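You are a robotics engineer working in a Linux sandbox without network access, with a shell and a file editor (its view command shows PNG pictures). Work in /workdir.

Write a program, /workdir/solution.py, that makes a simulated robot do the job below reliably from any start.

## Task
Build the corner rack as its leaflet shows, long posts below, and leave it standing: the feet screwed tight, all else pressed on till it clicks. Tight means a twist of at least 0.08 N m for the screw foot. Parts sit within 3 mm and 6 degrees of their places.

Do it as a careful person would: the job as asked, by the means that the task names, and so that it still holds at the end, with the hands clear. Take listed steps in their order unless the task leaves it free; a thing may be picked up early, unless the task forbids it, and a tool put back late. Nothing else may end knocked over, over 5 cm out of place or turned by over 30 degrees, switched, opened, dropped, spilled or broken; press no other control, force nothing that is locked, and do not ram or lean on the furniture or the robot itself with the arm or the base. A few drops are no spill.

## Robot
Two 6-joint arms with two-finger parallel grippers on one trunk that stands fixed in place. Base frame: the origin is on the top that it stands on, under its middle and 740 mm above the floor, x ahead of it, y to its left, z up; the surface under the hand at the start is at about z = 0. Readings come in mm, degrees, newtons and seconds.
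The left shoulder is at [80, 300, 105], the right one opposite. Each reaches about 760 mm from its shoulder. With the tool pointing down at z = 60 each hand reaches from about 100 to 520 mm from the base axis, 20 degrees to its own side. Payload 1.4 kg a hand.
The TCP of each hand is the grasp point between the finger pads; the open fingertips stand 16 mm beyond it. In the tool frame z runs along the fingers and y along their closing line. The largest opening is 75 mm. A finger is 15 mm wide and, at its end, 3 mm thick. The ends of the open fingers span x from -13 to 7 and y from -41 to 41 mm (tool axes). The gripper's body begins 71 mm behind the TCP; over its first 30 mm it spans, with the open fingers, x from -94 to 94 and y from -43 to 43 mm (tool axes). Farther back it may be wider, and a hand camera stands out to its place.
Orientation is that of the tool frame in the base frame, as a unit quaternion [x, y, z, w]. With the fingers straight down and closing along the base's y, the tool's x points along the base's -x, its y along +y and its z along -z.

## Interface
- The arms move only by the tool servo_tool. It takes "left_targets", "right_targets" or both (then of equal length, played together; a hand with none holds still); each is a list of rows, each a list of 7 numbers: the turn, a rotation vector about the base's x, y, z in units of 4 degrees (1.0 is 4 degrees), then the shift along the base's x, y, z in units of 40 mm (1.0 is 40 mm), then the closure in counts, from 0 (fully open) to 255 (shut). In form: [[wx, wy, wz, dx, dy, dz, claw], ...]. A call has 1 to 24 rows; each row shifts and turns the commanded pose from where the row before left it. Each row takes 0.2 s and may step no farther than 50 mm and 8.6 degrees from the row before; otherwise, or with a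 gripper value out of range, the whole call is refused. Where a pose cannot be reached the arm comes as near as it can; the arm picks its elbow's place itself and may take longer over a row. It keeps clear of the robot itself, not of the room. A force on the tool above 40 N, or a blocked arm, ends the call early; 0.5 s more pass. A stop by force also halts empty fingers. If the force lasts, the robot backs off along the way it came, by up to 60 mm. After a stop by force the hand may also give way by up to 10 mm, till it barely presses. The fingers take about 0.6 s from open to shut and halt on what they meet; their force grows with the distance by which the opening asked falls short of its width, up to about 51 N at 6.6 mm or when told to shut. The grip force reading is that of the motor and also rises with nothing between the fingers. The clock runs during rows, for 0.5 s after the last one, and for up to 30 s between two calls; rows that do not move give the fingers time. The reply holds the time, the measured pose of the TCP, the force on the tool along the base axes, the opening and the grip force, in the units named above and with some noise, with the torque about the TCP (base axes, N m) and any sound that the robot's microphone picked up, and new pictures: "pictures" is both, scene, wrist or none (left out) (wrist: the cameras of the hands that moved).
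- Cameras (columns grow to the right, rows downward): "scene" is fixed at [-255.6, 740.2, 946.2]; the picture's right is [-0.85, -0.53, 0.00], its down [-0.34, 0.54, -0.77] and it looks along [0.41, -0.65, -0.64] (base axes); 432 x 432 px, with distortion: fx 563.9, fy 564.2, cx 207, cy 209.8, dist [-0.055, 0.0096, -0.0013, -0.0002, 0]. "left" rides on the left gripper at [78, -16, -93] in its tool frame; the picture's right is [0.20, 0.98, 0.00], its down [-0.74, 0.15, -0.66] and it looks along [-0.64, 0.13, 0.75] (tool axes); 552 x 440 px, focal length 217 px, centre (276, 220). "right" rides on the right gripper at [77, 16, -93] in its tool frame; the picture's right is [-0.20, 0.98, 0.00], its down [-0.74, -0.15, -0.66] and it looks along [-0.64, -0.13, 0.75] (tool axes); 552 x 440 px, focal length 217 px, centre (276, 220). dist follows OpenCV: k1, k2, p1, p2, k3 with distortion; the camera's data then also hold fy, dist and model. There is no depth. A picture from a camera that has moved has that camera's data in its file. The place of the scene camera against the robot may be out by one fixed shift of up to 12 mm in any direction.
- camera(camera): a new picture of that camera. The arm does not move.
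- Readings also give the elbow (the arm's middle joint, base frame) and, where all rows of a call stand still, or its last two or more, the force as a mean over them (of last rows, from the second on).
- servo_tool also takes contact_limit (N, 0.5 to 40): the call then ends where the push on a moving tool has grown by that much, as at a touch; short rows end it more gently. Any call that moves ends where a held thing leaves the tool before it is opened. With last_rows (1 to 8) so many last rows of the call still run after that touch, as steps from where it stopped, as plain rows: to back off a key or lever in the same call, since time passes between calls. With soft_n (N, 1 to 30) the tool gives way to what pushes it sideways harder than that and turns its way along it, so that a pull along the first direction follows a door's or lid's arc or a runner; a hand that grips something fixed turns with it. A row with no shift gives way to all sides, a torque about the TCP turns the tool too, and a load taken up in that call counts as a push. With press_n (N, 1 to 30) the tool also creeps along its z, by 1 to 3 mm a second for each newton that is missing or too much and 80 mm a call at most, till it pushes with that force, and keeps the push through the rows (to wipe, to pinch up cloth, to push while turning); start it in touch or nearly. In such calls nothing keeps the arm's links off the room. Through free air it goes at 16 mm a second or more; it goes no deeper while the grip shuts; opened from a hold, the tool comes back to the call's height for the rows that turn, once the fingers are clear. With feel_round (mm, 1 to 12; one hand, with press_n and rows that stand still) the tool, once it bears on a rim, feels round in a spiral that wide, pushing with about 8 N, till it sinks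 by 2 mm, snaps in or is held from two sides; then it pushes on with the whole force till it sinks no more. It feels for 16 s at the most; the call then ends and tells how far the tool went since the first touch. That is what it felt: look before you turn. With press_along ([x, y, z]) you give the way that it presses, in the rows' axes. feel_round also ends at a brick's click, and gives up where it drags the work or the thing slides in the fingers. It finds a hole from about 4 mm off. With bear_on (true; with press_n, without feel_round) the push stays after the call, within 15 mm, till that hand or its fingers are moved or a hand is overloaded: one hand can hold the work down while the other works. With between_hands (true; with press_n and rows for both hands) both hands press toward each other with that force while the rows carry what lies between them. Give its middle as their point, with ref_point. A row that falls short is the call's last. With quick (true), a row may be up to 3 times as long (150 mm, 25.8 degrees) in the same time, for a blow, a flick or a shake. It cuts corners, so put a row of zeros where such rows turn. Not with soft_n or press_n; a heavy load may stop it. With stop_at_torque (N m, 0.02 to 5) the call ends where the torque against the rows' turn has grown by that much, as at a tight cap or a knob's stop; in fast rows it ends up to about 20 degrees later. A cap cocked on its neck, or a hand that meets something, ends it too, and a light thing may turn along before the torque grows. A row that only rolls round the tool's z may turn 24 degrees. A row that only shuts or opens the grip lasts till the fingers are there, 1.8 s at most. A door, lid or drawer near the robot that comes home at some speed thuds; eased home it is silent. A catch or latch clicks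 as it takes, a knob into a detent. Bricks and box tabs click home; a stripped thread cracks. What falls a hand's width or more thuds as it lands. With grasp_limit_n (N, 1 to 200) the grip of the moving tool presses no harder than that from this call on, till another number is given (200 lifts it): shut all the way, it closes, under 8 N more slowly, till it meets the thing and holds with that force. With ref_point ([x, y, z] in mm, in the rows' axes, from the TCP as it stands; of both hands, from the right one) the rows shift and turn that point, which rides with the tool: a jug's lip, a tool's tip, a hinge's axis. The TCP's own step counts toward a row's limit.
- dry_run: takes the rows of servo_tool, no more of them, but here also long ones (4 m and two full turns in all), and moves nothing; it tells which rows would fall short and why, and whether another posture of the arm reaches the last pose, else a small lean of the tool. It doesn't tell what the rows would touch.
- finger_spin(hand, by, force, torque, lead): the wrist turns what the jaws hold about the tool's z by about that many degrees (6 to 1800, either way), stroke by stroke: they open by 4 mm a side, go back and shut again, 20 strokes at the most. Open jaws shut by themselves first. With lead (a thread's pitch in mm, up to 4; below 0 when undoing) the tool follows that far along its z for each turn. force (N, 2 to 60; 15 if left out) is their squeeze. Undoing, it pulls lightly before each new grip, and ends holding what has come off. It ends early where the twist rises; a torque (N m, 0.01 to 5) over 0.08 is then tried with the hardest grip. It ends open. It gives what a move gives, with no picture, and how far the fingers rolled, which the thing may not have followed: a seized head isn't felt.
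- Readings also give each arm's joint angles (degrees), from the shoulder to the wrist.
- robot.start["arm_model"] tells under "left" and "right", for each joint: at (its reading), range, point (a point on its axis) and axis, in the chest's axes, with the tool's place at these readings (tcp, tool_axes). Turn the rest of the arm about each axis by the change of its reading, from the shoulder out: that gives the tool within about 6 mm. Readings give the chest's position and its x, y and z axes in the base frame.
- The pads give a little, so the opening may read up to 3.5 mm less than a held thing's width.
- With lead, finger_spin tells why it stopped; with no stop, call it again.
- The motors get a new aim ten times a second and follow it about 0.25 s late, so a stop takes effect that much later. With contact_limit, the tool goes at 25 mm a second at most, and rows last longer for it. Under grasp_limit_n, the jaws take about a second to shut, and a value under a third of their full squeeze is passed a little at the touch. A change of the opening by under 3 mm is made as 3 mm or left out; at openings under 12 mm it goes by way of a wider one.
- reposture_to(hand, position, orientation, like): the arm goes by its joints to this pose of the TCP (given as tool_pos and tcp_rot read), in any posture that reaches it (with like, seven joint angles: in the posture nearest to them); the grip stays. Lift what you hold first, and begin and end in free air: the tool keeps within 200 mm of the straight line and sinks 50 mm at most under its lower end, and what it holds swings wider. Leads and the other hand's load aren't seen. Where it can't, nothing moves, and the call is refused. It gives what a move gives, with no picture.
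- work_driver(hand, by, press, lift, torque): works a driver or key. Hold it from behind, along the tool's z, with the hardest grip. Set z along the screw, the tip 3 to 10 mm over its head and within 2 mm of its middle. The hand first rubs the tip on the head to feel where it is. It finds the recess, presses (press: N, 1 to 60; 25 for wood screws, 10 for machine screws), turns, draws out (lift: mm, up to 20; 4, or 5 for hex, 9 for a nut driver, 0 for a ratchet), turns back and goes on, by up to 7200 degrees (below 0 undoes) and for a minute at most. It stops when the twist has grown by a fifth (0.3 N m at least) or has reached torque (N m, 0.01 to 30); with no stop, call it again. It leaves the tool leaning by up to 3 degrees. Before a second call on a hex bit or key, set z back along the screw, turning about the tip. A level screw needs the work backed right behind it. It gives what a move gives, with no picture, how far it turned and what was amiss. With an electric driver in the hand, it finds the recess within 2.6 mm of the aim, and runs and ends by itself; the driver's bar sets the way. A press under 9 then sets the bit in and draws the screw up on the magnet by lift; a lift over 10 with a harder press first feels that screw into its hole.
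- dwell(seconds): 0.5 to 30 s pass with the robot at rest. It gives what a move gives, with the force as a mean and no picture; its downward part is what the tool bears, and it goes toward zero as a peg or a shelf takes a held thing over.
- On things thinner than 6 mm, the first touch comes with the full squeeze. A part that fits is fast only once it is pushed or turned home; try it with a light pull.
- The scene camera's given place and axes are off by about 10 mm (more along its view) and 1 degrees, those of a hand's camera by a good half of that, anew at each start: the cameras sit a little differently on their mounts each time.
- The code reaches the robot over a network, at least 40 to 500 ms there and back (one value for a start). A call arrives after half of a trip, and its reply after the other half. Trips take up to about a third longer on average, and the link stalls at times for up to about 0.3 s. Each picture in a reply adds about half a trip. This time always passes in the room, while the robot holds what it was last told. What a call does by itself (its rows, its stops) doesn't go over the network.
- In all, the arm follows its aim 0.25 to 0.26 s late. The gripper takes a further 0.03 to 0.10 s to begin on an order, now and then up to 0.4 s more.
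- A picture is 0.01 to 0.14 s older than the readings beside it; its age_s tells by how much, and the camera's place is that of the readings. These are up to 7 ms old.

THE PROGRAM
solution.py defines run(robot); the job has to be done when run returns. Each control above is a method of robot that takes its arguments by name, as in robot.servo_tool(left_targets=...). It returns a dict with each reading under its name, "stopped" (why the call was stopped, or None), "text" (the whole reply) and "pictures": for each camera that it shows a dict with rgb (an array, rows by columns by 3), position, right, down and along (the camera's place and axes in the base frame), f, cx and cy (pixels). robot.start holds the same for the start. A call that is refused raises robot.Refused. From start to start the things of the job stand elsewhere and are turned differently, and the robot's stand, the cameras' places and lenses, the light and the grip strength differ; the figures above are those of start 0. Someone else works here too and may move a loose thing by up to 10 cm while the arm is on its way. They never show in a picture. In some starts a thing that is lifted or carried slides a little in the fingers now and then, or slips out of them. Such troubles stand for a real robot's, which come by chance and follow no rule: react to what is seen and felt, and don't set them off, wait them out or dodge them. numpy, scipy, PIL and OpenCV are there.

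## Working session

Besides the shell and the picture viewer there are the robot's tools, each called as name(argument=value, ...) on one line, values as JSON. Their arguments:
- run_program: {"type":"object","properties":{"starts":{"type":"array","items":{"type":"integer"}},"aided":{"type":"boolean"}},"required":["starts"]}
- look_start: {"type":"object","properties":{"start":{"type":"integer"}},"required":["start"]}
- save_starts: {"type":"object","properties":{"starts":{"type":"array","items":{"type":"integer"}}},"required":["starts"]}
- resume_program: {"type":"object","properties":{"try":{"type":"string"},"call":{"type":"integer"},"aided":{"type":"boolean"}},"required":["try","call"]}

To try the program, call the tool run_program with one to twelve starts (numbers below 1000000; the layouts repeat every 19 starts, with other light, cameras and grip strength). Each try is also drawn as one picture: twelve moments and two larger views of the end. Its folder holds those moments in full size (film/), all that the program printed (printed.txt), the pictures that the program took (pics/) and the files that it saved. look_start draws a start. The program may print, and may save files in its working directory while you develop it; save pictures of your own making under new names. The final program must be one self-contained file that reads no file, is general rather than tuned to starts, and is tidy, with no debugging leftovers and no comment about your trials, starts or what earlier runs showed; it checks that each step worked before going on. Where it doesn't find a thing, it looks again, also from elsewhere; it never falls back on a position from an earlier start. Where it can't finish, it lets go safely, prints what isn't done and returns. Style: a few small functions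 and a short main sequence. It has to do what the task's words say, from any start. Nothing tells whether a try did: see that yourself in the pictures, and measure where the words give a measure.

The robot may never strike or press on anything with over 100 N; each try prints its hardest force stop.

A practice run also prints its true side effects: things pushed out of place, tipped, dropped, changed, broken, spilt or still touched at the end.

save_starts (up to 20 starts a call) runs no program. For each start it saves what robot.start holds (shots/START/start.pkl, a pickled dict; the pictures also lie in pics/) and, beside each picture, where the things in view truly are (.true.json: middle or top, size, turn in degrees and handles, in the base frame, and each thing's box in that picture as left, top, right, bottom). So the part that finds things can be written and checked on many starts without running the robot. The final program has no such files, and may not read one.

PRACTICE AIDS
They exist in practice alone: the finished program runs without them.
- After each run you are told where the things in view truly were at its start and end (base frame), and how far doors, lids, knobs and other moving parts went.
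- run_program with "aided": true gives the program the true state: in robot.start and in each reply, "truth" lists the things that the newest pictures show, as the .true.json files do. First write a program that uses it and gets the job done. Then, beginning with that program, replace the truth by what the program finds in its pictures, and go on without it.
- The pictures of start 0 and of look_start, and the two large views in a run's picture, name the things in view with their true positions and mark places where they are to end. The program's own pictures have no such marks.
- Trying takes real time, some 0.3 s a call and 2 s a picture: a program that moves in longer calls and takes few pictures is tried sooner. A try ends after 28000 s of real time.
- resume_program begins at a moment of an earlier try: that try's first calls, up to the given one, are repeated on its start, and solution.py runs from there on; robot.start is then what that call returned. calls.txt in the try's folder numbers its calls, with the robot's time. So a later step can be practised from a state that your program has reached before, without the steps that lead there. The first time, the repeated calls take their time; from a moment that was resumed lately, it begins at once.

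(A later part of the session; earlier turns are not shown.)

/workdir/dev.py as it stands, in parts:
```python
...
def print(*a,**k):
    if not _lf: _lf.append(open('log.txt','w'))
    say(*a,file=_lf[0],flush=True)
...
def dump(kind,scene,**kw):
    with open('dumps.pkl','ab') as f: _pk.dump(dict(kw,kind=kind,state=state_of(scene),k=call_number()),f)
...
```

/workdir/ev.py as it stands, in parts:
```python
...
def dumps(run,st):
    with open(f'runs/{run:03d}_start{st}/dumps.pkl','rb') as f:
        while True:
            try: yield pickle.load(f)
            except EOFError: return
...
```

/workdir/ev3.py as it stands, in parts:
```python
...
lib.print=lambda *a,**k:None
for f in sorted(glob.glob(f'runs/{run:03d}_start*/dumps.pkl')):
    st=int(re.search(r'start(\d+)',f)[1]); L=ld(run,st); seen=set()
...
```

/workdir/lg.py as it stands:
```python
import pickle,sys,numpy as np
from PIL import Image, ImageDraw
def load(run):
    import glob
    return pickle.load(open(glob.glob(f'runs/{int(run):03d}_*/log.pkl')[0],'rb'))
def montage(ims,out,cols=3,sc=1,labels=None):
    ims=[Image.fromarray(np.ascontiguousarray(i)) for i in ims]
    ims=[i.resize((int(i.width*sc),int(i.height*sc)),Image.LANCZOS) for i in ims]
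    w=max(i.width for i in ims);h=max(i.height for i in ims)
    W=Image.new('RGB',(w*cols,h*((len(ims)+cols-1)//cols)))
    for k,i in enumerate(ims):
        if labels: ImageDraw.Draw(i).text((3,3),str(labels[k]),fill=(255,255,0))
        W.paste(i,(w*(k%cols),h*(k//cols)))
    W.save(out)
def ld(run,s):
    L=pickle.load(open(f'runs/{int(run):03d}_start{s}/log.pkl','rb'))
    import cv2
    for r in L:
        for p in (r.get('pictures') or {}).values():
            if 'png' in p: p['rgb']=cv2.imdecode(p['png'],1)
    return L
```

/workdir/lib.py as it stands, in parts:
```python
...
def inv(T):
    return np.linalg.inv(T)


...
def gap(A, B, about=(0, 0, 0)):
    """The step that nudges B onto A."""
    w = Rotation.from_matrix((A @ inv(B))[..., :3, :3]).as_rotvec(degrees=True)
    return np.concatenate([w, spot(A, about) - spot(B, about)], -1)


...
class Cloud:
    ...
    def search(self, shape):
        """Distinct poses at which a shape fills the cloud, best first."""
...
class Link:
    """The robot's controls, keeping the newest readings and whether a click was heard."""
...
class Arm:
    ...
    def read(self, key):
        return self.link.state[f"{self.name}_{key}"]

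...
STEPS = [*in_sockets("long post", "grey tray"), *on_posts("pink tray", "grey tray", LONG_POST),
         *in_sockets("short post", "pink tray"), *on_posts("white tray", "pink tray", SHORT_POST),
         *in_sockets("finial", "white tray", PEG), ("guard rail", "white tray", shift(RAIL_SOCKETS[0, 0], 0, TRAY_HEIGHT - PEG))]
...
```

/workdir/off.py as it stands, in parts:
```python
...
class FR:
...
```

```bash
cd /workdir && cp -r src src_bak_ctx13 && cat src/f_arm.py && sed -n 1,214p src/b_shapes.py | sed -n 60,150p; cat off.py
```

```text
# ---------------------------------------------------------------- driving the arms

BASES = {"left": np.array([60.0, 300.0, 0.0]), "right": np.array([60.0, -300.0, 0.0])}
GIVE = np.degrees(1 / np.array([80.0, 80, 80, 10, 10, 10]))  # degrees off its aim at which a joint gives one N m
PLAY = np.array([1.0, 1.5, 2.0, 4.0, 3.5, 3.0])  # most degrees by which a load and friction hold a joint off its aim
ROW_UNITS, ROW_TURN, QUICK_TURN, ROW_SHIFT = np.array([4, 4, 4, 40, 40, 40]), 7.0, 16.0, 30.0


class Stopped(Trouble):
    """The robot ended a move early."""


class Link:
    """The robot's controls, keeping the newest readings and whether a click was heard."""

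    def __init__(self, robot):
        self.robot, self.state, self.clicked = robot, robot.start, False
        self.arms = [Arm(self, name) for name in BASES]

    def call(self, control, **arguments):
        try:
            self.state = getattr(self.robot, control)(**arguments)
        except self.robot.Refused as refusal:
            raise Trouble(f"the robot refused {control}: {refusal}") from refusal
        self.clicked |= "snap" in str(self.state.get("heard"))
        return self.state


class Arm:
    """One arm. Poses given to it are true poses; it works out the readings that belong to them."""

    def __init__(self, link, name):
        self.link, self.name, self.base, self.claw, self.table_tone, self.dead_ends = link, name, BASES[name], 0, None, []
        self.aim, picture = self.reading, link.state["pictures"][name]
        camera = pose(np.transpose([picture[k] for k in ("right", "down", "along")]), picture["position"])
        self.model = Calibration(self.base, self.reading, inv(self.read_pose) @ camera)

    def read(self, key):
        return self.link.state[f"{self.name}_{key}"]

    @property
    def read_pose(self):
        return pose(Rotation.from_quat(self.read("tcp_rot")).as_matrix(), self.read("tool_pos"))

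    @property
    def reading(self):
        return joints_for(self.base, self.read_pose)

    @property
    def pose(self):
        return self.model.true_pose(self.reading)

    @property
    def opening(self):
        return self.read("gripper_width")

    @property
    def other(self):
        return next(arm for arm in self.link.arms if arm is not self)

    def body(self, readings, opening):
        """The arm's shapes and their poses, from the upper arm to the fingers."""
        *frames, side, tool = self.model.true_links(readings)
        hand = [(SIDE_MOTOR, side), (GRIP_MOTOR, tool), (CAMERAS[self.name], tool), (PALM, tool)]
        return [*zip(LINKS, frames), *hand, *fingers_at(tool, opening)]

    def look(self):
        return Shot(self, self.link.robot.camera(camera=self.name)["pictures"][self.name]["rgb"])

    def follow(self, aims, pace=ROW_SHIFT, rest=1, **options):
        """Commands these joint readings one after another, by at most `pace` mm a row, then rests."""
        path = [self.aim]
        for aim in aims:
            path += list(joint_line(path[-1], np.clip(aim, JOINT_LOW, JOINT_HIGH), pace, QUICK_TURN if "quick" in options else ROW_TURN)[1:])
        path += path[-1:] * rest
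        poses = links(self.base, path)[-1]
        poses[:, :3, 3] = poses[:, :3, 3].round(1)  # the robot rounds its commands like this
        rows = [[*map(float, step / ROW_UNITS), self.claw] for step in gap(poses[1:], poses[:-1])]
        for first in range(0, len(rows), 24):
            reply = self.link.call("servo_tool", **{f"{self.name}_targets": rows[first:first + 24]}, **options)
            if reply["stopped"]:
                self.aim, self.other.aim = self.reading, self.other.reading
                raise Stopped(reply["stopped"])
            short = re.search(r"out of reach.*?row (\d+).*?short by ([\d.]+).*", reply["text"])
            if short:  # the command stays as near to that row as the arm can come
                row = first + int(short[1])
                self.aim = path[row] + (path[row - 1] - path[row]) * float(short[2]) / max(40 * norm(rows[row - 1][3:6]), float(short[2]), 1)
                raise Stopped(short[0])
        self.aim = path[-1]

    @property
    def lead(self):
        """By how much weight and friction hold the joints off their aims."""
        return np.clip(self.aim - self.reading, -PLAY, PLAY)

    def glide(self, T, pace=10.0):
        """Moves the tool from where it truly is along a straight line, by at most `pace` mm a row."""
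        start = self.pose
        step = gap(T, start)
        count = int(max(norm(step[:3]) / (pace / 2), norm(step[3:]) / pace)) + 1
        self.follow(self.model.reading_for(np.array([nudge(start, step * (k + 1) / count) for k in range(count)])) + self.lead)

    def settle(self, T, within=0.8, about=(0, 0, 0), tries=6):
        """Brings the tool to a pose and takes out what the joints' friction leaves over at a point of it. Returns the miss."""
        for tries_left in range(tries, -1, -1):
            miss = norm((gap(T, self.pose, about) * [1, 1, 1, 1, 1, 0.5]).reshape(2, 3)).max()
            if miss < within or not tries_left:
                return miss
            self.glide(T, np.clip(miss / 3, 3, 10))

    def strain(self, T, force, point=(0, 0, 0)):
        """How far beyond their readings the soft joints must aim for a point of the tool at poses T to push with a force."""
        readings = self.model.reading_for(T)[..., None, :] + np.eye(7, 6, -1) * 0.01
        work = spot(self.model.true_pose(readings), point) @ force / 1000
        return (GIVE + SAG) * (work[..., 1:] - work[..., :1]) / np.radians(0.01)

    def leaning(self, T, force, point=(0, 0, 0)):
        return self.model.reading_for(T) + self.strain(T, force, point)

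    def open_to(self, width):
        claw = claw_for(width)
        if claw != self.claw:
            self.claw = claw
            self.follow([], rest=3, grasp_limit_n=200)

    def grip(self, newtons=200):
        self.claw = 255
        self.follow([], rest=6, grasp_limit_n=newtons)


def claw_for(width):
    return int(round(255 * (1 - min(width, OPEN) / OPEN)))


def joint_line(start, goal, pace, degrees=ROW_TURN):
    """Readings between two postures, close enough together to be rows."""
    poses = links((0, 0, 0), np.linspace(start, goal, 21))[-1]
    steps = gap(poses[1:], poses[:-1]) * 20
    return np.linspace(start, goal, int(max(norm(steps[:, :3]).max() / degrees, norm(steps[:, 3:]).max() / pace)) + 2)


# Survey views as distance and heading from the arm's base, height, tilt, roll and side tilt.
SURVEY = {
    "right": [(420, 18, 180, 22), (430, -4, 180, 22), (330, -6, 165, 9), (230, -8, 160, 4), (150, -8, 150, 6),
              (170, 25, 150, 3), (190, 55, 145, 0), (300, 10, 165, 8), (300, 45, 145, 2), (390, 40, 150, 15),
              (330, 35, 135, 5, 60), (330, 35, 135, 5, -60), (330, 35, 135, 10, 0, 25), (330, 35, 135, 10, 0, -25),
              (400, 32, 135, 35), (270, 30, 140, 0, 30), (270, 30, 140, 0, -30), (340, 62, 140, 5), (420, 58, 150, 20)],
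    "left": [(420, -25, 150, 18), (320, -35, 145, 3), (200, -50, 145, 0), (290, -65, 145, 0), (400, -50, 150, 15),
             (270, -45, 130, 0, 60), (270, -45, 130, 0, -60), (270, -45, 130, 5, 0, 25), (270, -45, 130, 5, 0, -25),
             (330, -45, 130, 35)]}
RAISED, PARKED = (337, 0, 165, 10), (250, 0, 200, 20)


def polar(arm, distance, toward, z, *angles):
    """The readings for a tool pose given as in SURVEY."""
    return arm.model.reading_for(tool_at(arm.base + arc(distance, z, [toward])[0], toward, *angles))


def survey(arm):
    """Pictures of the table from above; the arm ends parked."""
    shots = []
    for view in SURVEY[arm.name]:
        arm.follow([polar(arm, *view)])
        shots.append(arm.look())
    arm.follow([polar(arm, *PARKED)])
    arm.table_tone = table_tone(shots)
    return shots
        """A lower bound of the points' distance from the shape, below zero inside; rough beyond `far`."""
        distance = np.maximum.reduce([np.abs(points[..., k] - self.middle[k]) - self.half[k] for k in range(3)])
        near = distance < far
        if near.any():
            closest = np.minimum.reduce([(p[:, :3] @ points[near].T + p[:, 3:]).max(0) for p in self.planes])
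            distance[near] = np.maximum(closest, distance[near])
        return distance

    def hides(self, eye, points, slack=1.5):
        """Which points lie behind the shape as seen from the eye, all in the shape's frame."""
        rays, hidden = points - eye, np.zeros(len(points), bool)
        length = norm(rays)
        near = norm(np.cross(rays, self.middle - eye)) < self.reach * length
        for planes in self.planes if near.any() else []:
            slope = rays[near] @ planes[:, :3].T + 1e-9
            hit = -(planes[:, :3] @ eye + planes[:, 3]) / slope
            enter, leave = np.where(slope < 0, hit, 0).max(1), np.where(slope > 0, hit, 9).min(1)
            hidden[near] |= (enter < leave) & (enter < 1 - slack / length[near])
        return hidden


# A tray's frame: origin under its corner socket, x along its middle line, z up when it stands upright.
SIDE = 128.5
SOCKETS = np.array([[0, 0], [1, 1], [1, -1]]) * SIDE / np.sqrt(2)
RAIL_SOCKETS = np.array([[113.6, 57.9], [113.6, -57.9]])
TRAY_HEIGHT, WALL_TOP, FLOOR_TOP = 30.0, 27.6, 2.7
DRAINS = np.vstack([arc(r, 0, np.linspace(-33, 33, n))
                    for r, n in ((35.1, 3), (55.2, 5), (75.3, 7), (95.4, 9), (113.4, 9))])


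def side_wall(sign, offset, z, lengths):
    return place(turn(2, 45 * sign), [[s, sign * offset, z] for s in lengths])


def tray_shape(rail_sockets=False):
    walls = [np.vstack([side_wall(s, d, 0, (0, SIDE)) for d in (9.0, 6.5)]) for s in (1, -1)]
    walls += [np.vstack([arc(SIDE + d, 0, [a, a + 15]) for d in (9.5, 7.0)]) for a in range(-45, 45, 15)]
    pieces = [slab(w, 0, WALL_TOP) for w in walls] + [slab(np.vstack(walls), 0, FLOOR_TOP)]
    pieces += [barrel((10.4, 0), (10.4, TRAY_HEIGHT), centre=c) for c in SOCKETS]
    edges = [rim(r, z, c, 8) for c in DRAINS for r, z in ((2.7, 0.6), (3.2, FLOOR_TOP))]
    edges += [rim(8.7, z, c, 32) for c in SOCKETS for z in (0, TRAY_HEIGHT)]
    for out, z in ((9.0, 0.3), (9.0, WALL_TOP), (6.4, WALL_TOP)):
        edges += [edge(side_wall(s, out, z, np.linspace(14, SIDE - 14, 20))) for s in (1, -1)]
        edges += [edge(arc(SIDE + out, z, np.linspace(-38, 38, 36)))]
    if rail_sockets:
        pieces += [barrel((6.0, 0), (6.0, TRAY_HEIGHT), centre=c) for c in RAIL_SOCKETS]
        edges += [rim(4.9, TRAY_HEIGHT, c, 16) for c in RAIL_SOCKETS]
    return Shape(pieces, 7, np.vstack(edges))


TRAY, TOP_TRAY = tray_shape(), tray_shape(rail_sockets=True)

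BRASS, BLACK = np.array([0.0, 1.0, -1.0]), np.full(3, -1 / 3)


def post_shape(length):
    return Shape([barrel((6.2, 0), (7, 1), (7, length - 1), (6.2, length))], tint=BRASS)


def rail_shape(radius=3.2, height=44.2, mitre=6.0):
    """The guard rail; its origin lies between the ends of its legs."""
    x, y = RAIL_SOCKETS[0]
    bend, spread = np.hypot(x, y), np.degrees(np.arctan2(y, x))
    bar = arc(bend, height, np.linspace(-1, 1, 7) * (spread - np.degrees(mitre / bend)), (-x, 0))
    line = np.vstack([[[0, -y, 0], [0, -y, height - mitre]], bar, [[0, y, height - mitre], [0, y, 0]]])
    pieces = []
    for a, b in zip(line, line[1:]):
        along = Rotation.align_vectors([b - a], [UP])[0].as_matrix()
        pieces.append(place(pose(along, a), barrel((radius, 0), (radius, norm(b - a)))[::2]))
    return Shape(pieces, tint=BRASS)


# Feet and finials have their origin at the peg's end and posts at one end, with z along the axis.
FOOT = Shape([barrel((7, 0), (7, 12)), barrel((13.6, 12), (13.6, 28))], tint=BLACK)
FINIAL = Shape([barrel((6.2, 0), (7, 1), (7, 12)), barrel((10.5, 12), (10.5, 21), (9.3, 25.5), (6, 28.8), (2, 30))], tint=BRASS)
LONG_POST, SHORT_POST, RAIL = post_shape(108), post_shape(76), rail_shape()

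# The wooden block holds the parts in rows of three holes.
BLOCK_TOP, BLOCK_COLUMNS, BLOCK_ROWS = 21.0, (56, 0, -56), {"foot": -105, "finial": -49, "short post": 7, "long post": 63}


def block_shape():
    edges = [edge(np.linspace([-135, y, z], [135, y, z], 50)) for y in (-84, 84) for z in (0.5, BLOCK_TOP)]
    edges += [edge(np.linspace([x, -76, z], [x, 76, z], 30)) for x in (-142, 142) for z in (0.5, BLOCK_TOP)]
    edges += [rim(7.7, BLOCK_TOP, (BLOCK_ROWS["finial"], y), 24) for y in BLOCK_COLUMNS]
    return Shape([box((-142, 142), (-84, 84), (0, BLOCK_TOP))], 50, np.vstack(edges))


BLOCK = block_shape()

# A finger's frame is the tool's, moved out to its pad; it is given for the finger on the +y side.
"""offline helpers: rebuild arms/shots from a logged run"""
import os,pickle,time,numpy as np,cv2
from lib import *
from lg import *
np.set_printoptions(precision=1,suppress=True,linewidth=200)
class FR:
    def __init__(s,L): s.start=L[0]
def shots_of(L,upto=None,link=None,arms=None):
    if link is None:
        link=Link(FR(L)); arms=link.arms
    out=[]
    for k,r in enumerate(L[:upto]):
        if 'left_tool_pos' in r: link.state=r
        if k:
            for a in arms:
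                p=(r.get('pictures') or {}).get(a.name)
                if p is not None:
                    s=Shot(a,p['rgb']); s.k=k; s.truth=r.get('truth'); out.append(s)
    return link,arms,out
def truth_of(L,upto=None):
    T={}
    for r in L[:upto]:
        for t in r.get('truth') or []:
            T.setdefault((t['name'],tuple(t['centre'])),t)
    return list(T.values())
def setup(run,start,n=29):
    L=ld(run,start); link,arms,shots=shots_of(L)
    S=[[s for s in shots if s.arm is a][:len(SURVEY[a.name])] if run>9 else [s for s in shots if s.arm is a] for a in arms]
    for a,ss in zip(arms,S): a.table_tone=table_tone(ss)
    f=f'cache/{run}_{start}.pkl'
    if not os.path.exists(f):
        sightings=[Sighting(n,s,f) for ss in S for s in ss for n,f in trays_in(s).items()]
        trays=calibrate(arms,sightings,[fingertip_pixels(ss) for ss in S])
        pickle.dump(([a.model.errors for a in arms],trays),open(f,'wb'))
    errs,trays=pickle.load(open(f,'rb'))
    for a,e in zip(arms,errs): a.model=a.model.with_errors(e)
    for s in shots: s.locate()
    return L,arms,S,shots,trays
def draw(shot,items,sc=2,crop=None,flip=True):
    im=cv2.resize(shot.rgb,None,fx=sc,fy=sc,interpolation=cv2.INTER_CUBIC)
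    for pts,col in items:
        for p in (np.asarray(pts).reshape(-1,2)+.5)*sc-.5:
            if 0<=p[0]<im.shape[1]-1 and 0<=p[1]<im.shape[0]-1: im[int(round(p[1])),int(round(p[0]))]=col
    if crop is not None:
        c,h=crop; im=np.pad(im,((h*sc,h*sc),(h*sc,h*sc),(0,0))); x,y=(np.clip(c,0,[551,439])*sc).astype(int); im=im[y:y+2*h*sc,x:x+2*h*sc]
    return im[::-1,::-1] if flip else im
SETS=(0,2,4,6,8,11,12,14,16,17)
def true_block(tr):
    f=np.array([t['centre'] for t in tr if 'foot' in t['name']]); yaw=[t['yaw'] for t in tr if 'foot' in t['name']][0]+90
    return shift(*f.mean(0)[:2])@turn(2,yaw)@shift(105)
def offline_scene(st,run=9):
    L,arms,S,shots,trays=setup(run,st); sc=Scene(arms); sc.fixtures=find_fixtures(S[0]+S[1],trays); link=arms[0].link
    link.state=dict(link.state)
    for a in arms: put(a,polar(a,*PARKED))
    return sc,arms,trays,S,L
def put(a,q):
    T=links(a.base,q)[-1]; a.link.state[a.name+'_tool_pos']=T[:3,3]; a.link.state[a.name+'_tcp_rot']=Rotation.from_matrix(T[:3,:3]).as_quat(); a.aim=q
def from_state(run,start,tag):
    import lib
    L=ld(run,start)
    if 'left' not in (L[0].get('pictures') or {}) or 'left_tool_pos' not in L[0]: L[0]=pickle.load(open('shots/0/start.pkl','rb'))
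    link=Link(FR(L)); link.state=dict(link.state)
    st=pickle.load(open(f'runs/{run:03d}_start{start}/state_{tag}.pkl','rb'))
    src=open('dev.py').read(); ns=dict(vars(lib)); exec(src[src.index('def restore'):],ns)
    sc=ns['restore'](link,st)
    for a in link.arms: put(a,a.aim)
    return sc,link.arms,L
def stock(start):
    import lib
    link=Link(FR([pickle.load(open(f'shots/{start}/start.pkl','rb'))])); link.state=dict(link.state)
    st=pickle.load(open(f'cache/stock_{start}.pkl','rb'))
    src=open('dev.py').read(); ns=dict(vars(lib)); exec(src[src.index('def restore'):],ns)
    sc=ns['restore'](link,st)
    for a in link.arms: put(a,polar(a,*PARKED))
    return sc,*link.arms
def stocked(): return sorted(int(f[6:-4]) for f in os.listdir('cache') if f.startswith('stock_'))
def replay(run,start,tag,ks):
    """scene as at a mark, and shots of given calls"""
    sc,arms,L=from_state(run,start,tag); link=arms[0].link; out=[]
    for k in ks:
        link.state=next(L[j] for j in range(k,0,-1) if 'left_tool_pos' in L[j]); n=L[k]['kw']['camera']
        s=Shot([a for a in arms if a.name==n][0],L[k]['pictures'][n]['rgb']); s.truth=L[k].get('truth'); s.k=k; s.state=link.state; out.append(s)
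    return sc,out,L
def overlay(s,shape,T,col=(0,255,0)):
    p,n=(sharp_edges if shape.tint is None else outline)(s,shape,T,[]); return s.project(place(T,p)),col
```

```bash
cd /workdir && cat dev.py | head -80; grep -n "carry(\|set_down(\|touch_down(\|put_back(" src/*.py; grep -n "down\|nudge\|push\|together\|trying" runs/053_start119/log.txt | tail -22; cat m6.py
```

```text
# ======== DEV
import pickle as _pk, time as _t, traceback as _tb
np.set_printoptions(precision=1,suppress=True,linewidth=200)
say=print; _lf=[]
def print(*a,**k):
    if not _lf: _lf.append(open('log.txt','w'))
    say(*a,file=_lf[0],flush=True)
class Rec:
    def __init__(s,robot):
        s._r=robot; s.start=robot.start; s.Refused=robot.Refused; s.log=[dict(robot.start,call='start',kw={})]
    def __getattr__(s,n):
        def f(**kw):
            r=getattr(s._r,n)(**kw); s.log.append(dict(r,call=n,kw=kw,pictures={k:dict(p,rgb=None,png=cv2.imencode('.jpg',p['rgb'],[1,97])[1]) for k,p in (r.get('pictures') or {}).items()}))
            odd={k[:70]:str(v)[:70] for k,v in r.items() if not k.startswith(('left_','right_','chest','truth','pictures','text','right joints','left joints','time','stopped in','stops so','taken')) and v is not None}
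            if odd: print('   #',len(s.log)-1,odd)
            return r
        return f
    def save(s): _pk.dump(s.log,open('log.pkl','wb'))
_rb=[]
def truth_err(part,T):
    ts=[t for r in (_rb[0].log[-6:] if _rb else []) for t in r.get('truth') or [] if all(w in t['name'] for w in part.name.split())]
    if not ts: return None
    c=spot(T,(5.5,0,25) if part.shape is RAIL else part.shape.middle); t=min(ts,key=lambda t:norm(c-t['centre']))
    return ','.join('%.0f'%v for v in c-t['centre'])
def run(robot):
    robot=Rec(robot); _rb.append(robot); t0=_t.time()
    try: experiment(robot)
    except Exception as e: print(_tb.format_exc()); say('EXC',repr(e),[f.name for f in _tb.extract_tb(e.__traceback__)][2:])
    say('calls',len(robot.log),'real %.0f'%(_t.time()-t0),'MB',__import__('resource').getrusage(0).ru_maxrss//1024); robot.save()
_first_stock=first_stock
def first_stock(link):
    for st in globals().get('STOCKS',[]):
        if max(np.abs(a.reading-d['home']).max() for a,d in zip(link.arms,st['arms']))<0.08:
            sc=restore(link,st)
            for a in link.arms: a.aim=a.reading; a.follow([polar(a,*RAISED),polar(a,*PARKED)])
            return sc
    return _first_stock(link)
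class X:
    def __init__(s,robot):
        s.robot=robot
        if 'STATES' in globals():
            st=dict(robot.start) if 'left_tool_pos' in robot.start else robot.dwell(seconds=0.5); p=dict(right=[1,0,0],down=[0,1,0],along=[0,0,1],position=[0,0,0]); robot.start=dict(st,pictures=dict(left=p,right=p))
            s.link=Link(robot); s.L,s.R=s.link.arms; s.scene=restore(s.link,min(STATES,key=lambda d:abs(d['time']-st['time'])))
        else: s.link=Link(robot); s.L,s.R=s.link.arms; s.scene=first_stock(s.link)
    def now(s,*ns):
        r=s.robot.camera(camera='scene'); return [t for t in r.get('truth',[]) if any(n in t['name'] for n in ns)]
    def show(s,tag,a,*ns,zmin=-1):
        print(len(s.robot.log)-1,tag,a.pose[:3,3],'w',a.opening,'F',a.read('ft_force'),a.read('ft_torque'),' '.join('%d,%d,%d/%d/%d'%(*t['centre'],t['yaw'],t['tilt']) for t in s.now(*ns) if t['centre'][2]>zmin) if ns else '')
    def mark(s,tag):
        _pk.dump(state_of(s.scene),open(f'state_{tag}.pkl','wb')); print('MARK',tag,'call',len(s.robot.log)-1); say(tag,len(s.robot.log)-1,end='; ')
def call_number(): return len(_rb[0].log)-1 if _rb else 0
def dump(kind,scene,**kw):
    with open('dumps.pkl','ab') as f: _pk.dump(dict(kw,kind=kind,state=state_of(scene),k=call_number()),f)
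def state_of(sc):
        idx=lambda c: None if c is None else c.name if isinstance(c,Arm) else sc.parts.index(c)
        names={id(v):k for k,v in globals().items() if isinstance(v,Shape)}
        st=dict(v=2,arms=[dict(home=a.model.home,mount=a.model.given_mount,errors=a.model.errors,aim=a.aim,claw=a.claw,tone=a.table_tone) for a in sc.arms],
                parts=[(p.name,names[id(p.shape)],idx(p.carrier),p.offset,p.fitted,p.fast) for p in sc.parts],fixtures=[f[0].pieces[0] for f in sc.fixtures])
        return st
def restore(link,st):
    for a,d in zip(link.arms,st['arms']):
        a.model=Calibration(a.base,d['home'],d['mount'],d['errors']); a.aim,a.claw,a.table_tone=d['aim'],d['claw'],d['tone']
    sc=Scene(link.arms); sc.fixtures=[solid(c) for c in st['fixtures'] if c[:,2].min()>-50]
    sc.fixtures=sc.fixtures[:3]+[solid(barrel((55,0),(55,700))),*MOUNTS]
    sc.fixtures[0]=solid(st['fixtures'][0]+[0,{3:5,2:0,1:5,None:2}[st.get('v')],0])
    for n,sh,c,T,f,*g in st['parts']: sc.parts.append(Part(n,globals()[sh],T)); sc.parts[-1].seat=T if f else None; sc.parts[-1].fast=g[0] if g else f
    for p,(n,sh,c,T,f,*g) in zip(sc.parts,st['parts']): p.carrier=None if c is None else [a for a in link.arms if a.name==c][0] if isinstance(c,str) else sc.parts[c]
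    return sc
src/h_skills.py:136:        put_back(scene, arm, scene.held(arm))
src/h_skills.py:151:def carry(scene, arm, part, goal):
src/h_skills.py:164:def touch_down(arm, tool, point):
src/h_skills.py:178:def set_down(scene, arm, part, goal):
src/h_skills.py:180:    goal = carry(scene, arm, part, goal)
src/h_skills.py:181:    touch_down(arm, goal @ inv(part.offset), spot(part.offset, part.shape.middle))
src/h_skills.py:193:def put_back(scene, arm, part):
src/h_skills.py:200:    set_down(scene, arm, part, home if np.isfinite(costs[0]) else goals[costs.argmin()])
src/h_skills.py:223:    set_down(scene, arm, part, T)
src/i_feet.py:128:    touch_down(arm, tray.pose @ seat @ inv(foot.offset), foot.offset[:3, 3])
src/j_flip.py:43:    set_down(scene, left, tray, site)
src/k_rack.py:174:    if touch_down(arm, tool, point) > 6 and "tray" not in part.name:
src/k_rack.py:183:    seat, is_in = inv(tray.pose) @ carry(scene, arm, part, tray.pose @ seat), False
src/k_rack.py:226:    touch_down(arm, hover_over(scene, arm, tray, tool), TIP)
src/l_main.py:15:            put_back(scene, arm, part)
244:      push 23 False [ 0.3  0.4 -0.  -2.4  0.7 -0.4] [-0.6, 1.5, 1.9] 16.8
245:      push 31 False [ 0.3  0.6  0.  -1.8  0.6 -0.8] [2.4, 4.8, 5.6] 22.3
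246:   together guard rail [(0, 'r', 0.79, 205, '1,-2,-0'), (1, 'r', 0.74, 515, '1,-2,2')]
248:      down 8.0 [ 1.8 -1.5 -0.3  5.6  7.  14.8] [1.8, 2.3, 2.8]
249:      nudge [ 2.9 -0.6  0.3  5.5 14.8  9.6] [1.1, 2.2, 8.0]
250:   together guard rail [(0, 'r', 0.78, 202, '2,-1,-0'), (1, 'r', 0.18, 117, '6,-3,-8')]
251:the white tray is not where it was; trying again
254:stopped in row 9 (right hand): the arm was blocked (hand on something outside); the commanded pose is now the measured one; trying again
256:  File "solution.py", line 1506, in touch_down
263:    self.follow(self.model.reading_for(np.array([nudge(start, step * (k + 1) / count) for k in range(count)])) + self.lead)
270:stopped in row 8 (right hand): the arm was blocked (hand on something outside); the commanded pose is now the measured one; trying again
272:  File "solution.py", line 1506, in touch_down
279:    self.follow(self.model.reading_for(np.array([nudge(start, step * (k + 1) / count) for k in range(count)])) + self.lead)
285:      down 14.0 [-1.3 -8.1 -0.3 25.  -4.8 56.1] [-7.7, -2.9, 15.6]
287:the guard rail is not where it was; trying again
293:stopped in row 5 (right hand): the force on the tool passed its limit at 40 N (the readings are from after the stop); the commanded pose is now the measured one; trying again
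302:    self.follow(self.model.reading_for(np.array([nudge(start, step * (k + 1) / count) for k in range(count)])) + self.lead)
311:the guard rail is not where it was; trying again
318:      down 5.0 [ 1.  -1.2 -0.2  4.8  4.3 11.9] [-1.2, -0.1, 3.3]
320:the guard rail is not where it was; trying again
345:    set_down(scene, arm, part, T)
347:  File "solution.py", line 1523, in set_down
from off import *
import sys
run,start,lo,hi=map(int,sys.argv[1:5]); L=ld(run,start); who=sys.argv[5] if len(sys.argv)>5 else 'lr'
for k in range(lo,min(hi,len(L))):
    r=L[k]
    if 'left_tool_pos' not in r: print(k,r['call']); continue
    o=[]
    for n in ('left','right'):
        if n[0] in who: o+=[n[0].upper(),np.array(r[n+'_tool_pos']),'F',np.array(r[n+'_ft_force']),'q',np.array(r[n+'_joint angles']).round(0)[1:].astype(int),r[n+'_gripper_width']]
    print(k,''.join(x[0]+str(len(v)) for x,v in r['kw'].items() if 'targets' in x),*o,(r.get('stopped') or '')[:40],r.get('heard') or '')
```

```bash
cd /workdir && cat > t11.py <<'E'
from off import *
import lib,glob,sys
src=open('dev.py').read(); ns=dict(vars(lib)); exec(src[src.index('def restore'):],ns)
for d in sorted(glob.glob('runs/05[013]_start*')):
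    run,start=int(d[5:8]),int(d.split('start')[1])
    ds=[]
    try:
        f=open(d+'/dumps.pkl','rb')
        while 1: ds.append(pickle.load(f))
    except Exception: pass
    ds=[x for x in ds if x['state']['parts'][x['part']][0]=='guard rail']
    if not ds: continue
    L=ld(run,start)
    for x in ds:
        link=Link(FR(L)); link.state=next(L[j] for j in range(x['k'],0,-1) if 'left_tool_pos' in L[j])
        sc=ns['restore'](link,x['state']); arm=[a for a in link.arms if a.name==x['arm']][0]
        P,T=x['out']; off=inv(arm.pose)@P; tool=T@STEPS[-1][2]@inv(off); point=off[:3,3]
        out=[]
        for k in range(x['k']+1,min(x['k']+22,len(L))):
            r=L[k]
            if r['call']!='servo_tool': break
            rows=r['kw'].get(arm.name+'_targets')
            if rows is None: continue
            link.state=r; g=gap(arm.pose,tool,point)
            out.append('%d:%.1f,%.1f,%.1f'%(len(rows),*g[3:]))
            if g[5]<4: break
        print(run,start,arm.name[0],len(x['shots']),' '.join(out[-9:]) if len(out)<14 else ' '.join(out[2:13]))
    del L
E
python3 t11.py
```

```text
50 101 r 2 3:0.5,-1.0,19.1 2:-0.6,0.5,18.0 3:-0.2,0.3,14.6 3:-0.1,-0.1,10.7 3:0.6,-0.5,8.6 3:1.7,0.7,7.7 3:1.4,1.2,7.2 3:1.2,1.1,4.2 3:1.1,0.7,-0.5
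50 109 r 1 3:-0.5,0.8,24.9 4:-0.2,-0.5,19.2 4:-0.3,0.6,11.9 3:0.6,-0.1,9.6 3:1.1,0.3,7.3 3:1.5,0.9,4.9 3:1.4,0.6,1.7
50 110 r 1 2:0.4,0.2,23.1 3:0.4,0.1,15.8 2:0.4,0.4,16.9 3:0.0,-0.6,16.0 3:0.2,-0.5,14.0 3:0.6,-0.0,9.7 3:0.7,-0.9,7.6 3:0.6,-1.2,6.7 3:0.8,-1.3,2.5
50 76 r 2 5:-0.9,0.4,23.7 3:-0.2,0.4,17.3 3:0.8,-0.6,14.2 3:0.1,-0.6,11.5 3:0.8,0.0,9.7 3:0.2,0.5,8.3 3:0.6,0.7,6.7 3:-0.0,0.7,1.2
50 77 r 2 3:1.0,-0.1,24.2 4:-0.4,0.6,17.7 3:0.1,0.3,13.2 3:-0.1,0.2,10.7 3:0.5,-0.0,9.0 3:0.2,0.4,6.9 3:0.7,-0.7,2.7
50 81 r 1 3:0.4,0.0,23.9 4:0.0,0.1,18.0 3:0.1,-0.2,13.0 3:0.4,0.4,10.8 3:0.9,-0.7,8.9 3:1.3,-0.7,7.1 3:1.5,-1.0,4.2 3:1.6,-0.9,0.1
50 88 r 2 2:-0.3,0.5,23.0 3:-0.5,0.1,20.5 2:-0.1,0.0,20.0 2:-0.2,-0.1,17.4 3:0.5,0.2,11.4 3:0.8,0.2,11.2 3:0.2,1.0,8.5 3:0.7,2.4,7.0 3:-0.0,1.6,1.1
51 102 r 2 3:1.3,0.7,22.3 3:-0.6,0.4,18.1 4:0.6,-0.4,13.9 3:0.2,-0.2,11.8 3:0.2,0.3,8.7 3:0.2,0.6,6.6 3:0.3,0.5,2.6
51 105 r 2 4:0.5,0.4,23.2 3:-0.2,0.1,17.7 3:0.0,-0.2,14.0 3:0.0,-0.3,10.9 3:0.3,-0.1,8.0 3:0.3,-0.1,5.4 3:0.3,0.4,2.7
51 106 r 2 7:-0.4,-0.7,22.4 3:0.3,0.3,18.4 4:-0.4,0.2,14.6 3:0.0,-0.1,13.0 3:0.1,-0.2,9.9 3:0.4,0.7,8.7 3:0.7,1.5,6.9 3:0.3,2.3,6.2 20:-0.8,0.2,-4.8
51 111 r 2 4:-0.3,-1.0,22.4 3:-0.2,0.5,18.2 4:0.6,0.9,14.5 3:-0.0,0.5,12.7 3:0.2,0.4,11.1 3:1.0,0.9,10.3 3:2.6,2.0,9.2 24:-1.7,0.1,-3.3
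51 113 r 2 3:-0.7,0.8,23.2 3:0.5,0.2,18.6 4:-0.4,-0.6,14.1 3:-0.4,-0.5,11.6 3:0.7,0.0,9.7 3:0.4,0.5,8.4 3:0.2,1.1,6.6 3:0.1,0.9,2.3
51 99 r 2 3:0.7,-0.7,18.6 2:0.6,-0.0,16.9 2:0.1,-0.1,17.5 3:-0.4,0.2,15.5 3:-0.1,-0.0,12.0 3:-0.4,-0.1,10.8 3:0.2,0.3,9.5 3:-0.3,1.5,8.0 3:-0.3,1.0,3.1
53 114 r 2 4:-1.2,1.3,23.1 2:0.1,0.0,23.1 3:-0.3,-0.3,18.0 4:-0.2,-0.8,13.2 3:0.8,-0.4,12.4 3:1.4,-0.3,10.2 3:0.5,0.4,8.6 3:0.4,0.8,3.8
53 115 r 2 2:0.8,-0.9,18.1 2:-1.6,-1.3,17.4 2:-0.4,-0.5,17.9 3:1.0,0.6,13.9 3:1.0,0.5,11.8 3:1.5,0.9,9.7 3:1.1,1.9,8.9 3:1.1,2.4,6.1 3:0.4,1.3,0.7
53 116 r 2 2:-1.1,0.1,21.7 3:-0.5,0.9,19.3 2:0.1,0.4,17.6 3:-0.4,1.2,14.3 3:0.5,0.0,11.4 3:-0.0,1.2,9.0 3:0.7,0.8,7.3 3:0.1,-0.1,2.8
53 117 r 2 4:1.1,0.8,23.1 3:0.2,-0.4,19.4 2:-0.3,0.3,16.9 3:-0.5,-0.6,14.7 3:-0.5,-0.8,11.7 3:-0.2,-0.8,8.4 3:-0.2,-0.2,5.4 3:-0.1,-0.5,2.8
53 119 r 1 4:0.3,0.7,17.3 3:-0.1,-1.2,14.1 3:-0.1,-1.9,12.5 3:0.4,-2.9,12.4 3:0.6,-3.1,12.2 13:-5.5,2.6,0.3
53 119 r 1 3:0.3,0.5,21.5 3:1.7,1.8,20.4 2:2.0,0.9,20.3 2:1.0,-0.3,21.2 3:1.2,0.6,20.5 2:2.4,1.6,19.6 5:2.8,3.9,18.0 3:4.5,5.3,16.4 3:5.6,7.0,14.8 13:5.5,14.8,9.6 6:-3.1,11.9,13.2
53 123 r 1 2:0.3,0.6,23.9 3:-0.4,-0.2,17.4 3:-0.4,0.0,13.0 3:-0.7,-0.0,10.3 3:-0.1,0.5,8.7 3:0.2,0.4,3.7
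```

```bash
cd /workdir && cat > t12.py <<'E'
import glob,re
for d in sorted(glob.glob('runs/04[5-9]_start*')+glob.glob('runs/05*_start*')):
    try: ls=open(d+'/log.txt').read().split('\n')
    except: continue
    name=None
    for i,l in enumerate(ls):
        m=re.match(r'   together (.*?) \[(.*)',l)
        if m: name=m[1]; n=m[2].count("(")
        if l.startswith('      nudge'):
            f=lambda s:[float(v) for v in re.search(r'\[(.*?)\]',s)[1].split()]
            a,b=f(ls[i-1]),f(l)
            print(d[5:],name,'T%d'%n,'stuck',a[3:],'->',b[3:], '|',[x for x in ls[i+1:i+4] if not x.startswith('   #')][0][:30])
E
python3 t12.py; sed -n 236,250p runs/053_start119/log.txt
```

```text
045_start78 finial T4 stuck [-0.2, 0.0, 8.5] -> [-1.4, 0.6, 1.2] |       push 18 True [ 0.  -0.6 
045_start78 finial T4 stuck [-0.3, -1.3, 9.6] -> [-1.0, -1.5, 1.2] |       push 18 True [ 0.3  0.2 
045_start82 long post T4 stuck [0.5, 3.0, 13.0] -> [1.4, 2.0, 12.2] |    together long post [(0, 'r'
045_start82 finial T2 stuck [-0.9, 0.3, 12.8] -> [-2.7, 0.6, 6.5] |       push 18 False [-0.8 -0.3
045_start82 finial T2 stuck [-0.6, -0.5, 18.9] -> [-4.2, -7.2, 10.4] |    together finial [(0, 'l', 0
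045_start82 finial T2 stuck [1.0, -0.6, 10.0] -> [-2.3, 0.4, -0.5] |       push 18 False [-0.4 -0.3
045_start89 guard rail T2 stuck [1.9, -1.3, 10.5] -> [-9.3, 4.1, -5.7] |       push 18 False [ 0.1 -0.7
045_start93 guard rail T2 stuck [1.2, 0.8, 11.9] -> [-1.0, 3.1, 9.2] |    together guard rail [(0, 'r
045_start93 guard rail T2 stuck [0.5, 1.1, 12.0] -> [-2.5, 4.3, 9.4] |    together guard rail [(0, 'r
045_start93 guard rail T2 stuck [0.4, 0.6, 11.7] -> [-2.7, 3.4, 9.3] |    together guard rail [(0, 'r
050_start109 finial T4 stuck [-1.3, -0.2, 8.6] -> [-2.3, 0.4, 0.0] |       push 18 True [-0.3 -0.9 
050_start110 finial T6 stuck [0.1, 0.3, 11.6] -> [-0.1, -0.7, 7.5] |    together finial [(0, 'r', 1
050_start77 finial T2 stuck [1.6, -1.4, 8.6] -> [-1.5, -0.7, -2.1] |       push 18 True [-0.5 -0.2 
050_start80 long post T4 stuck [0.0, 0.4, 17.1] -> [-0.8, 0.0, 16.6] |    together long post [(0, 'r'
050_start80 long post T4 stuck [-0.2, 0.7, 16.7] -> [-0.7, 0.1, 16.3] |    together long post [(0, 'r'
050_start80 long post T4 stuck [-0.3, 2.3, 15.6] -> [-0.7, 1.4, 15.0] |    together long post [(0, 'r'
050_start80 finial T2 stuck [-0.7, -0.4, 12.5] -> [-2.1, -0.3, 10.6] |    together finial [(0, 'l', 0
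050_start80 finial T2 stuck [0.2, 0.3, 8.2] -> [-0.8, 1.2, 0.9] |       push 18 True [-0.2 -0.1 
050_start81 finial T4 stuck [0.7, 0.6, 8.9] -> [-1.4, 0.5, 0.8] |       push 18 True [-0.  -0.3 
051_start106 short post T4 stuck [1.9, 2.5, 12.9] -> [1.4, 1.3, 10.5] |    together short post [(0, 'r
051_start106 guard rail T4 stuck [0.3, 2.3, 6.2] -> [-0.8, 0.2, -4.8] |       push 18 True [ 0.4 -0.3 
051_start111 guard rail T4 stuck [2.6, 2.0, 9.2] -> [-1.9, -0.1, -4.1] |       push 18 True [ 0.  -0.3 
051_start99 finial T4 stuck [0.3, -1.3, 6.2] -> [-0.5, -0.1, -0.8] |       push 18 True [-0.  -0.  
053_start114 finial T4 stuck [1.4, -2.6, 9.6] -> [1.1, -2.7, 7.1] |       push 18 False [-0.2 -0.1
053_start115 finial T4 stuck [0.2, -0.6, 8.7] -> [-0.6, 0.1, 1.2] |       push 18 True [-0.4 -0.6 
053_start116 finial T4 stuck [-0.8, 0.6, 8.5] -> [-1.8, 1.1, 0.4] |       push 18 True [-0.2 -0.6 
053_start117 long post T4 stuck [0.2, -0.9, 14.1] -> [-0.6, -0.8, 13.2] |    together long post [(0, 'r'
053_start119 finial T4 stuck [2.4, -0.7, 8.9] -> [1.8, -2.9, 1.1] |       push 18 True [-0.2 -0.2 
053_start119 guard rail T2 stuck [0.6, -3.1, 12.2] -> [-5.5, 2.6, 0.3] |       push 18 False [-0.1  0.2
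053_start119 guard rail T2 stuck [5.6, 7.0, 14.8] -> [5.5, 14.8, 9.6] |    together guard rail [(0, 'r
053_start120 long post T4 stuck [-0.8, 0.8, 16.1] -> [-1.1, 0.2, 15.3] |    together long post [(0, 'r'
053_start120 long post T4 stuck [1.5, 3.9, 19.0] -> [1.9, 2.6, 19.0] |    together long post [(0, 'r'
053_start120 finial T2 stuck [1.2, -2.0, 13.3] -> [0.4, -1.5, 10.6] |    together finial [(0, 'l', 0
053_start120 finial T4 stuck [0.4, 0.8, 12.6] -> [1.1, 0.7, 10.1] |    together finial [(0, 'r', 0
053_start123 finial T4 stuck [0.1, -0.3, 8.5] -> [-1.5, 0.1, 0.3] |       push 18 True [ 0.  -0.6 
   gripped guard rail at 5.5 of 6.4 [-0.3  0.2 -0.1 -1.2 -0.8 -0.5]
   measure guard rail q0.81 h202 [-0.2 -0.4  1.   1.2  0.9 -1. ] err 0,-0,1
   measure guard rail q0.81 h204 [-0.1  0.2  0.5 -0.6 -0.   0.4] err 0,0,1
   together guard rail [(0, 'r', 0.77, 196, '-0,1,1'), (1, 'r', 0.74, 483, '1,-0,1')]
       [ 0.   0.2 -0.2 -0.1  0.1  0.2 -0.1 -0.1  0.   0.9  1.8  2.   0.   0.   0.   0.   0.   0. ] 0.7
      down 5.0 [-0.3 -1.4 -0.3  0.6 -3.1 12.2] [0.4, -2.0, -0.7]
      nudge [-0.1  1.9  1.1 -5.5  2.6  0.3] [-0.7, 0.9, 7.0]
      push 18 False [-0.1  0.2 -0.1 -1.5 -0.6  1. ] [-0.4, -0.5, 2.1] 13.4
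      push 23 False [ 0.3  0.4 -0.  -2.4  0.7 -0.4] [-0.6, 1.5, 1.9] 16.8
      push 31 False [ 0.3  0.6  0.  -1.8  0.6 -0.8] [2.4, 4.8, 5.6] 22.3
   together guard rail [(0, 'r', 0.79, 205, '1,-2,-0'), (1, 'r', 0.74, 515, '1,-2,2')]
       [ 0.8  4.2 -1.8 -0.3  0.2  0.7  8.8 -0.9 -4.9 -3.4 -3.  12.8  0.   0.   0.   0.   0.   0. ] 32.2
      down 8.0 [ 1.8 -1.5 -0.3  5.6  7.  14.8] [1.8, 2.3, 2.8]
      nudge [ 2.9 -0.6  0.3  5.5 14.8  9.6] [1.1, 2.2, 8.0]
   together guard rail [(0, 'r', 0.78, 202, '2,-1,-0'), (1, 'r', 0.18, 117, '6,-3,-8')]
```

```bash
cd /workdir && cat > t13.py <<'E'
from off import *
import lib,glob,sys
src=open('dev.py').read(); ns=dict(vars(lib)); exec(src[src.index('def restore'):],ns)
cases=[]
for d in sorted(glob.glob('runs/05[013]_start*')):
    run,start=int(d[5:8]),int(d.split('start')[1])
    ds=[]
    try:
        f=open(d+'/dumps.pkl','rb')
        while 1: ds.append(pickle.load(f))
    except Exception: pass
    n=len(ds); ds=[x for x in ds if len(x['shots'])==1]
    print(run,start,n,[(x['state']['parts'][x['part']][0],x['arm'][0]) for x in ds])
    if not ds: continue
    L=ld(run,start)
    for x in ds:
        st=next(L[j] for j in range(x['k'],0,-1) if 'left_tool_pos' in L[j])
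        cases.append((run,start,x,{k:v for k,v in st.items() if k not in('pictures','truth')}))
    del L
pickle.dump(cases,open('cache/t2cases.pkl','wb'))
E
python3 t13.py
```

```text
50 101 12 [('white tray', 'l')]
50 109 14 [('white tray', 'r'), ('guard rail', 'r')]
50 110 13 [('guard rail', 'r')]
50 76 12 [('pink tray', 'r'), ('white tray', 'l')]
50 77 13 [('finial', 'l')]
50 80 15 [('white tray', 'l'), ('finial', 'l'), ('finial', 'l')]
50 81 12 [('guard rail', 'r')]
50 88 12 []
51 102 13 []
51 103 0 []
51 105 13 [('white tray', 'l')]
51 106 13 [('long post', 'r')]
51 111 12 []
51 113 12 [('white tray', 'l')]
51 99 12 [('white tray', 'l')]
53 114 12 [('pink tray', 'l'), ('white tray', 'l'), ('finial', 'l')]
53 115 12 [('finial', 'l')]
53 116 12 []
53 117 15 [('pink tray', 'r')]
53 119 13 [('finial', 'r'), ('guard rail', 'r'), ('guard rail', 'r')]
53 120 16 [('white tray', 'l'), ('finial', 'l'), ('finial', 'l')]
53 122 0 []
53 123 13 [('guard rail', 'r')]
```

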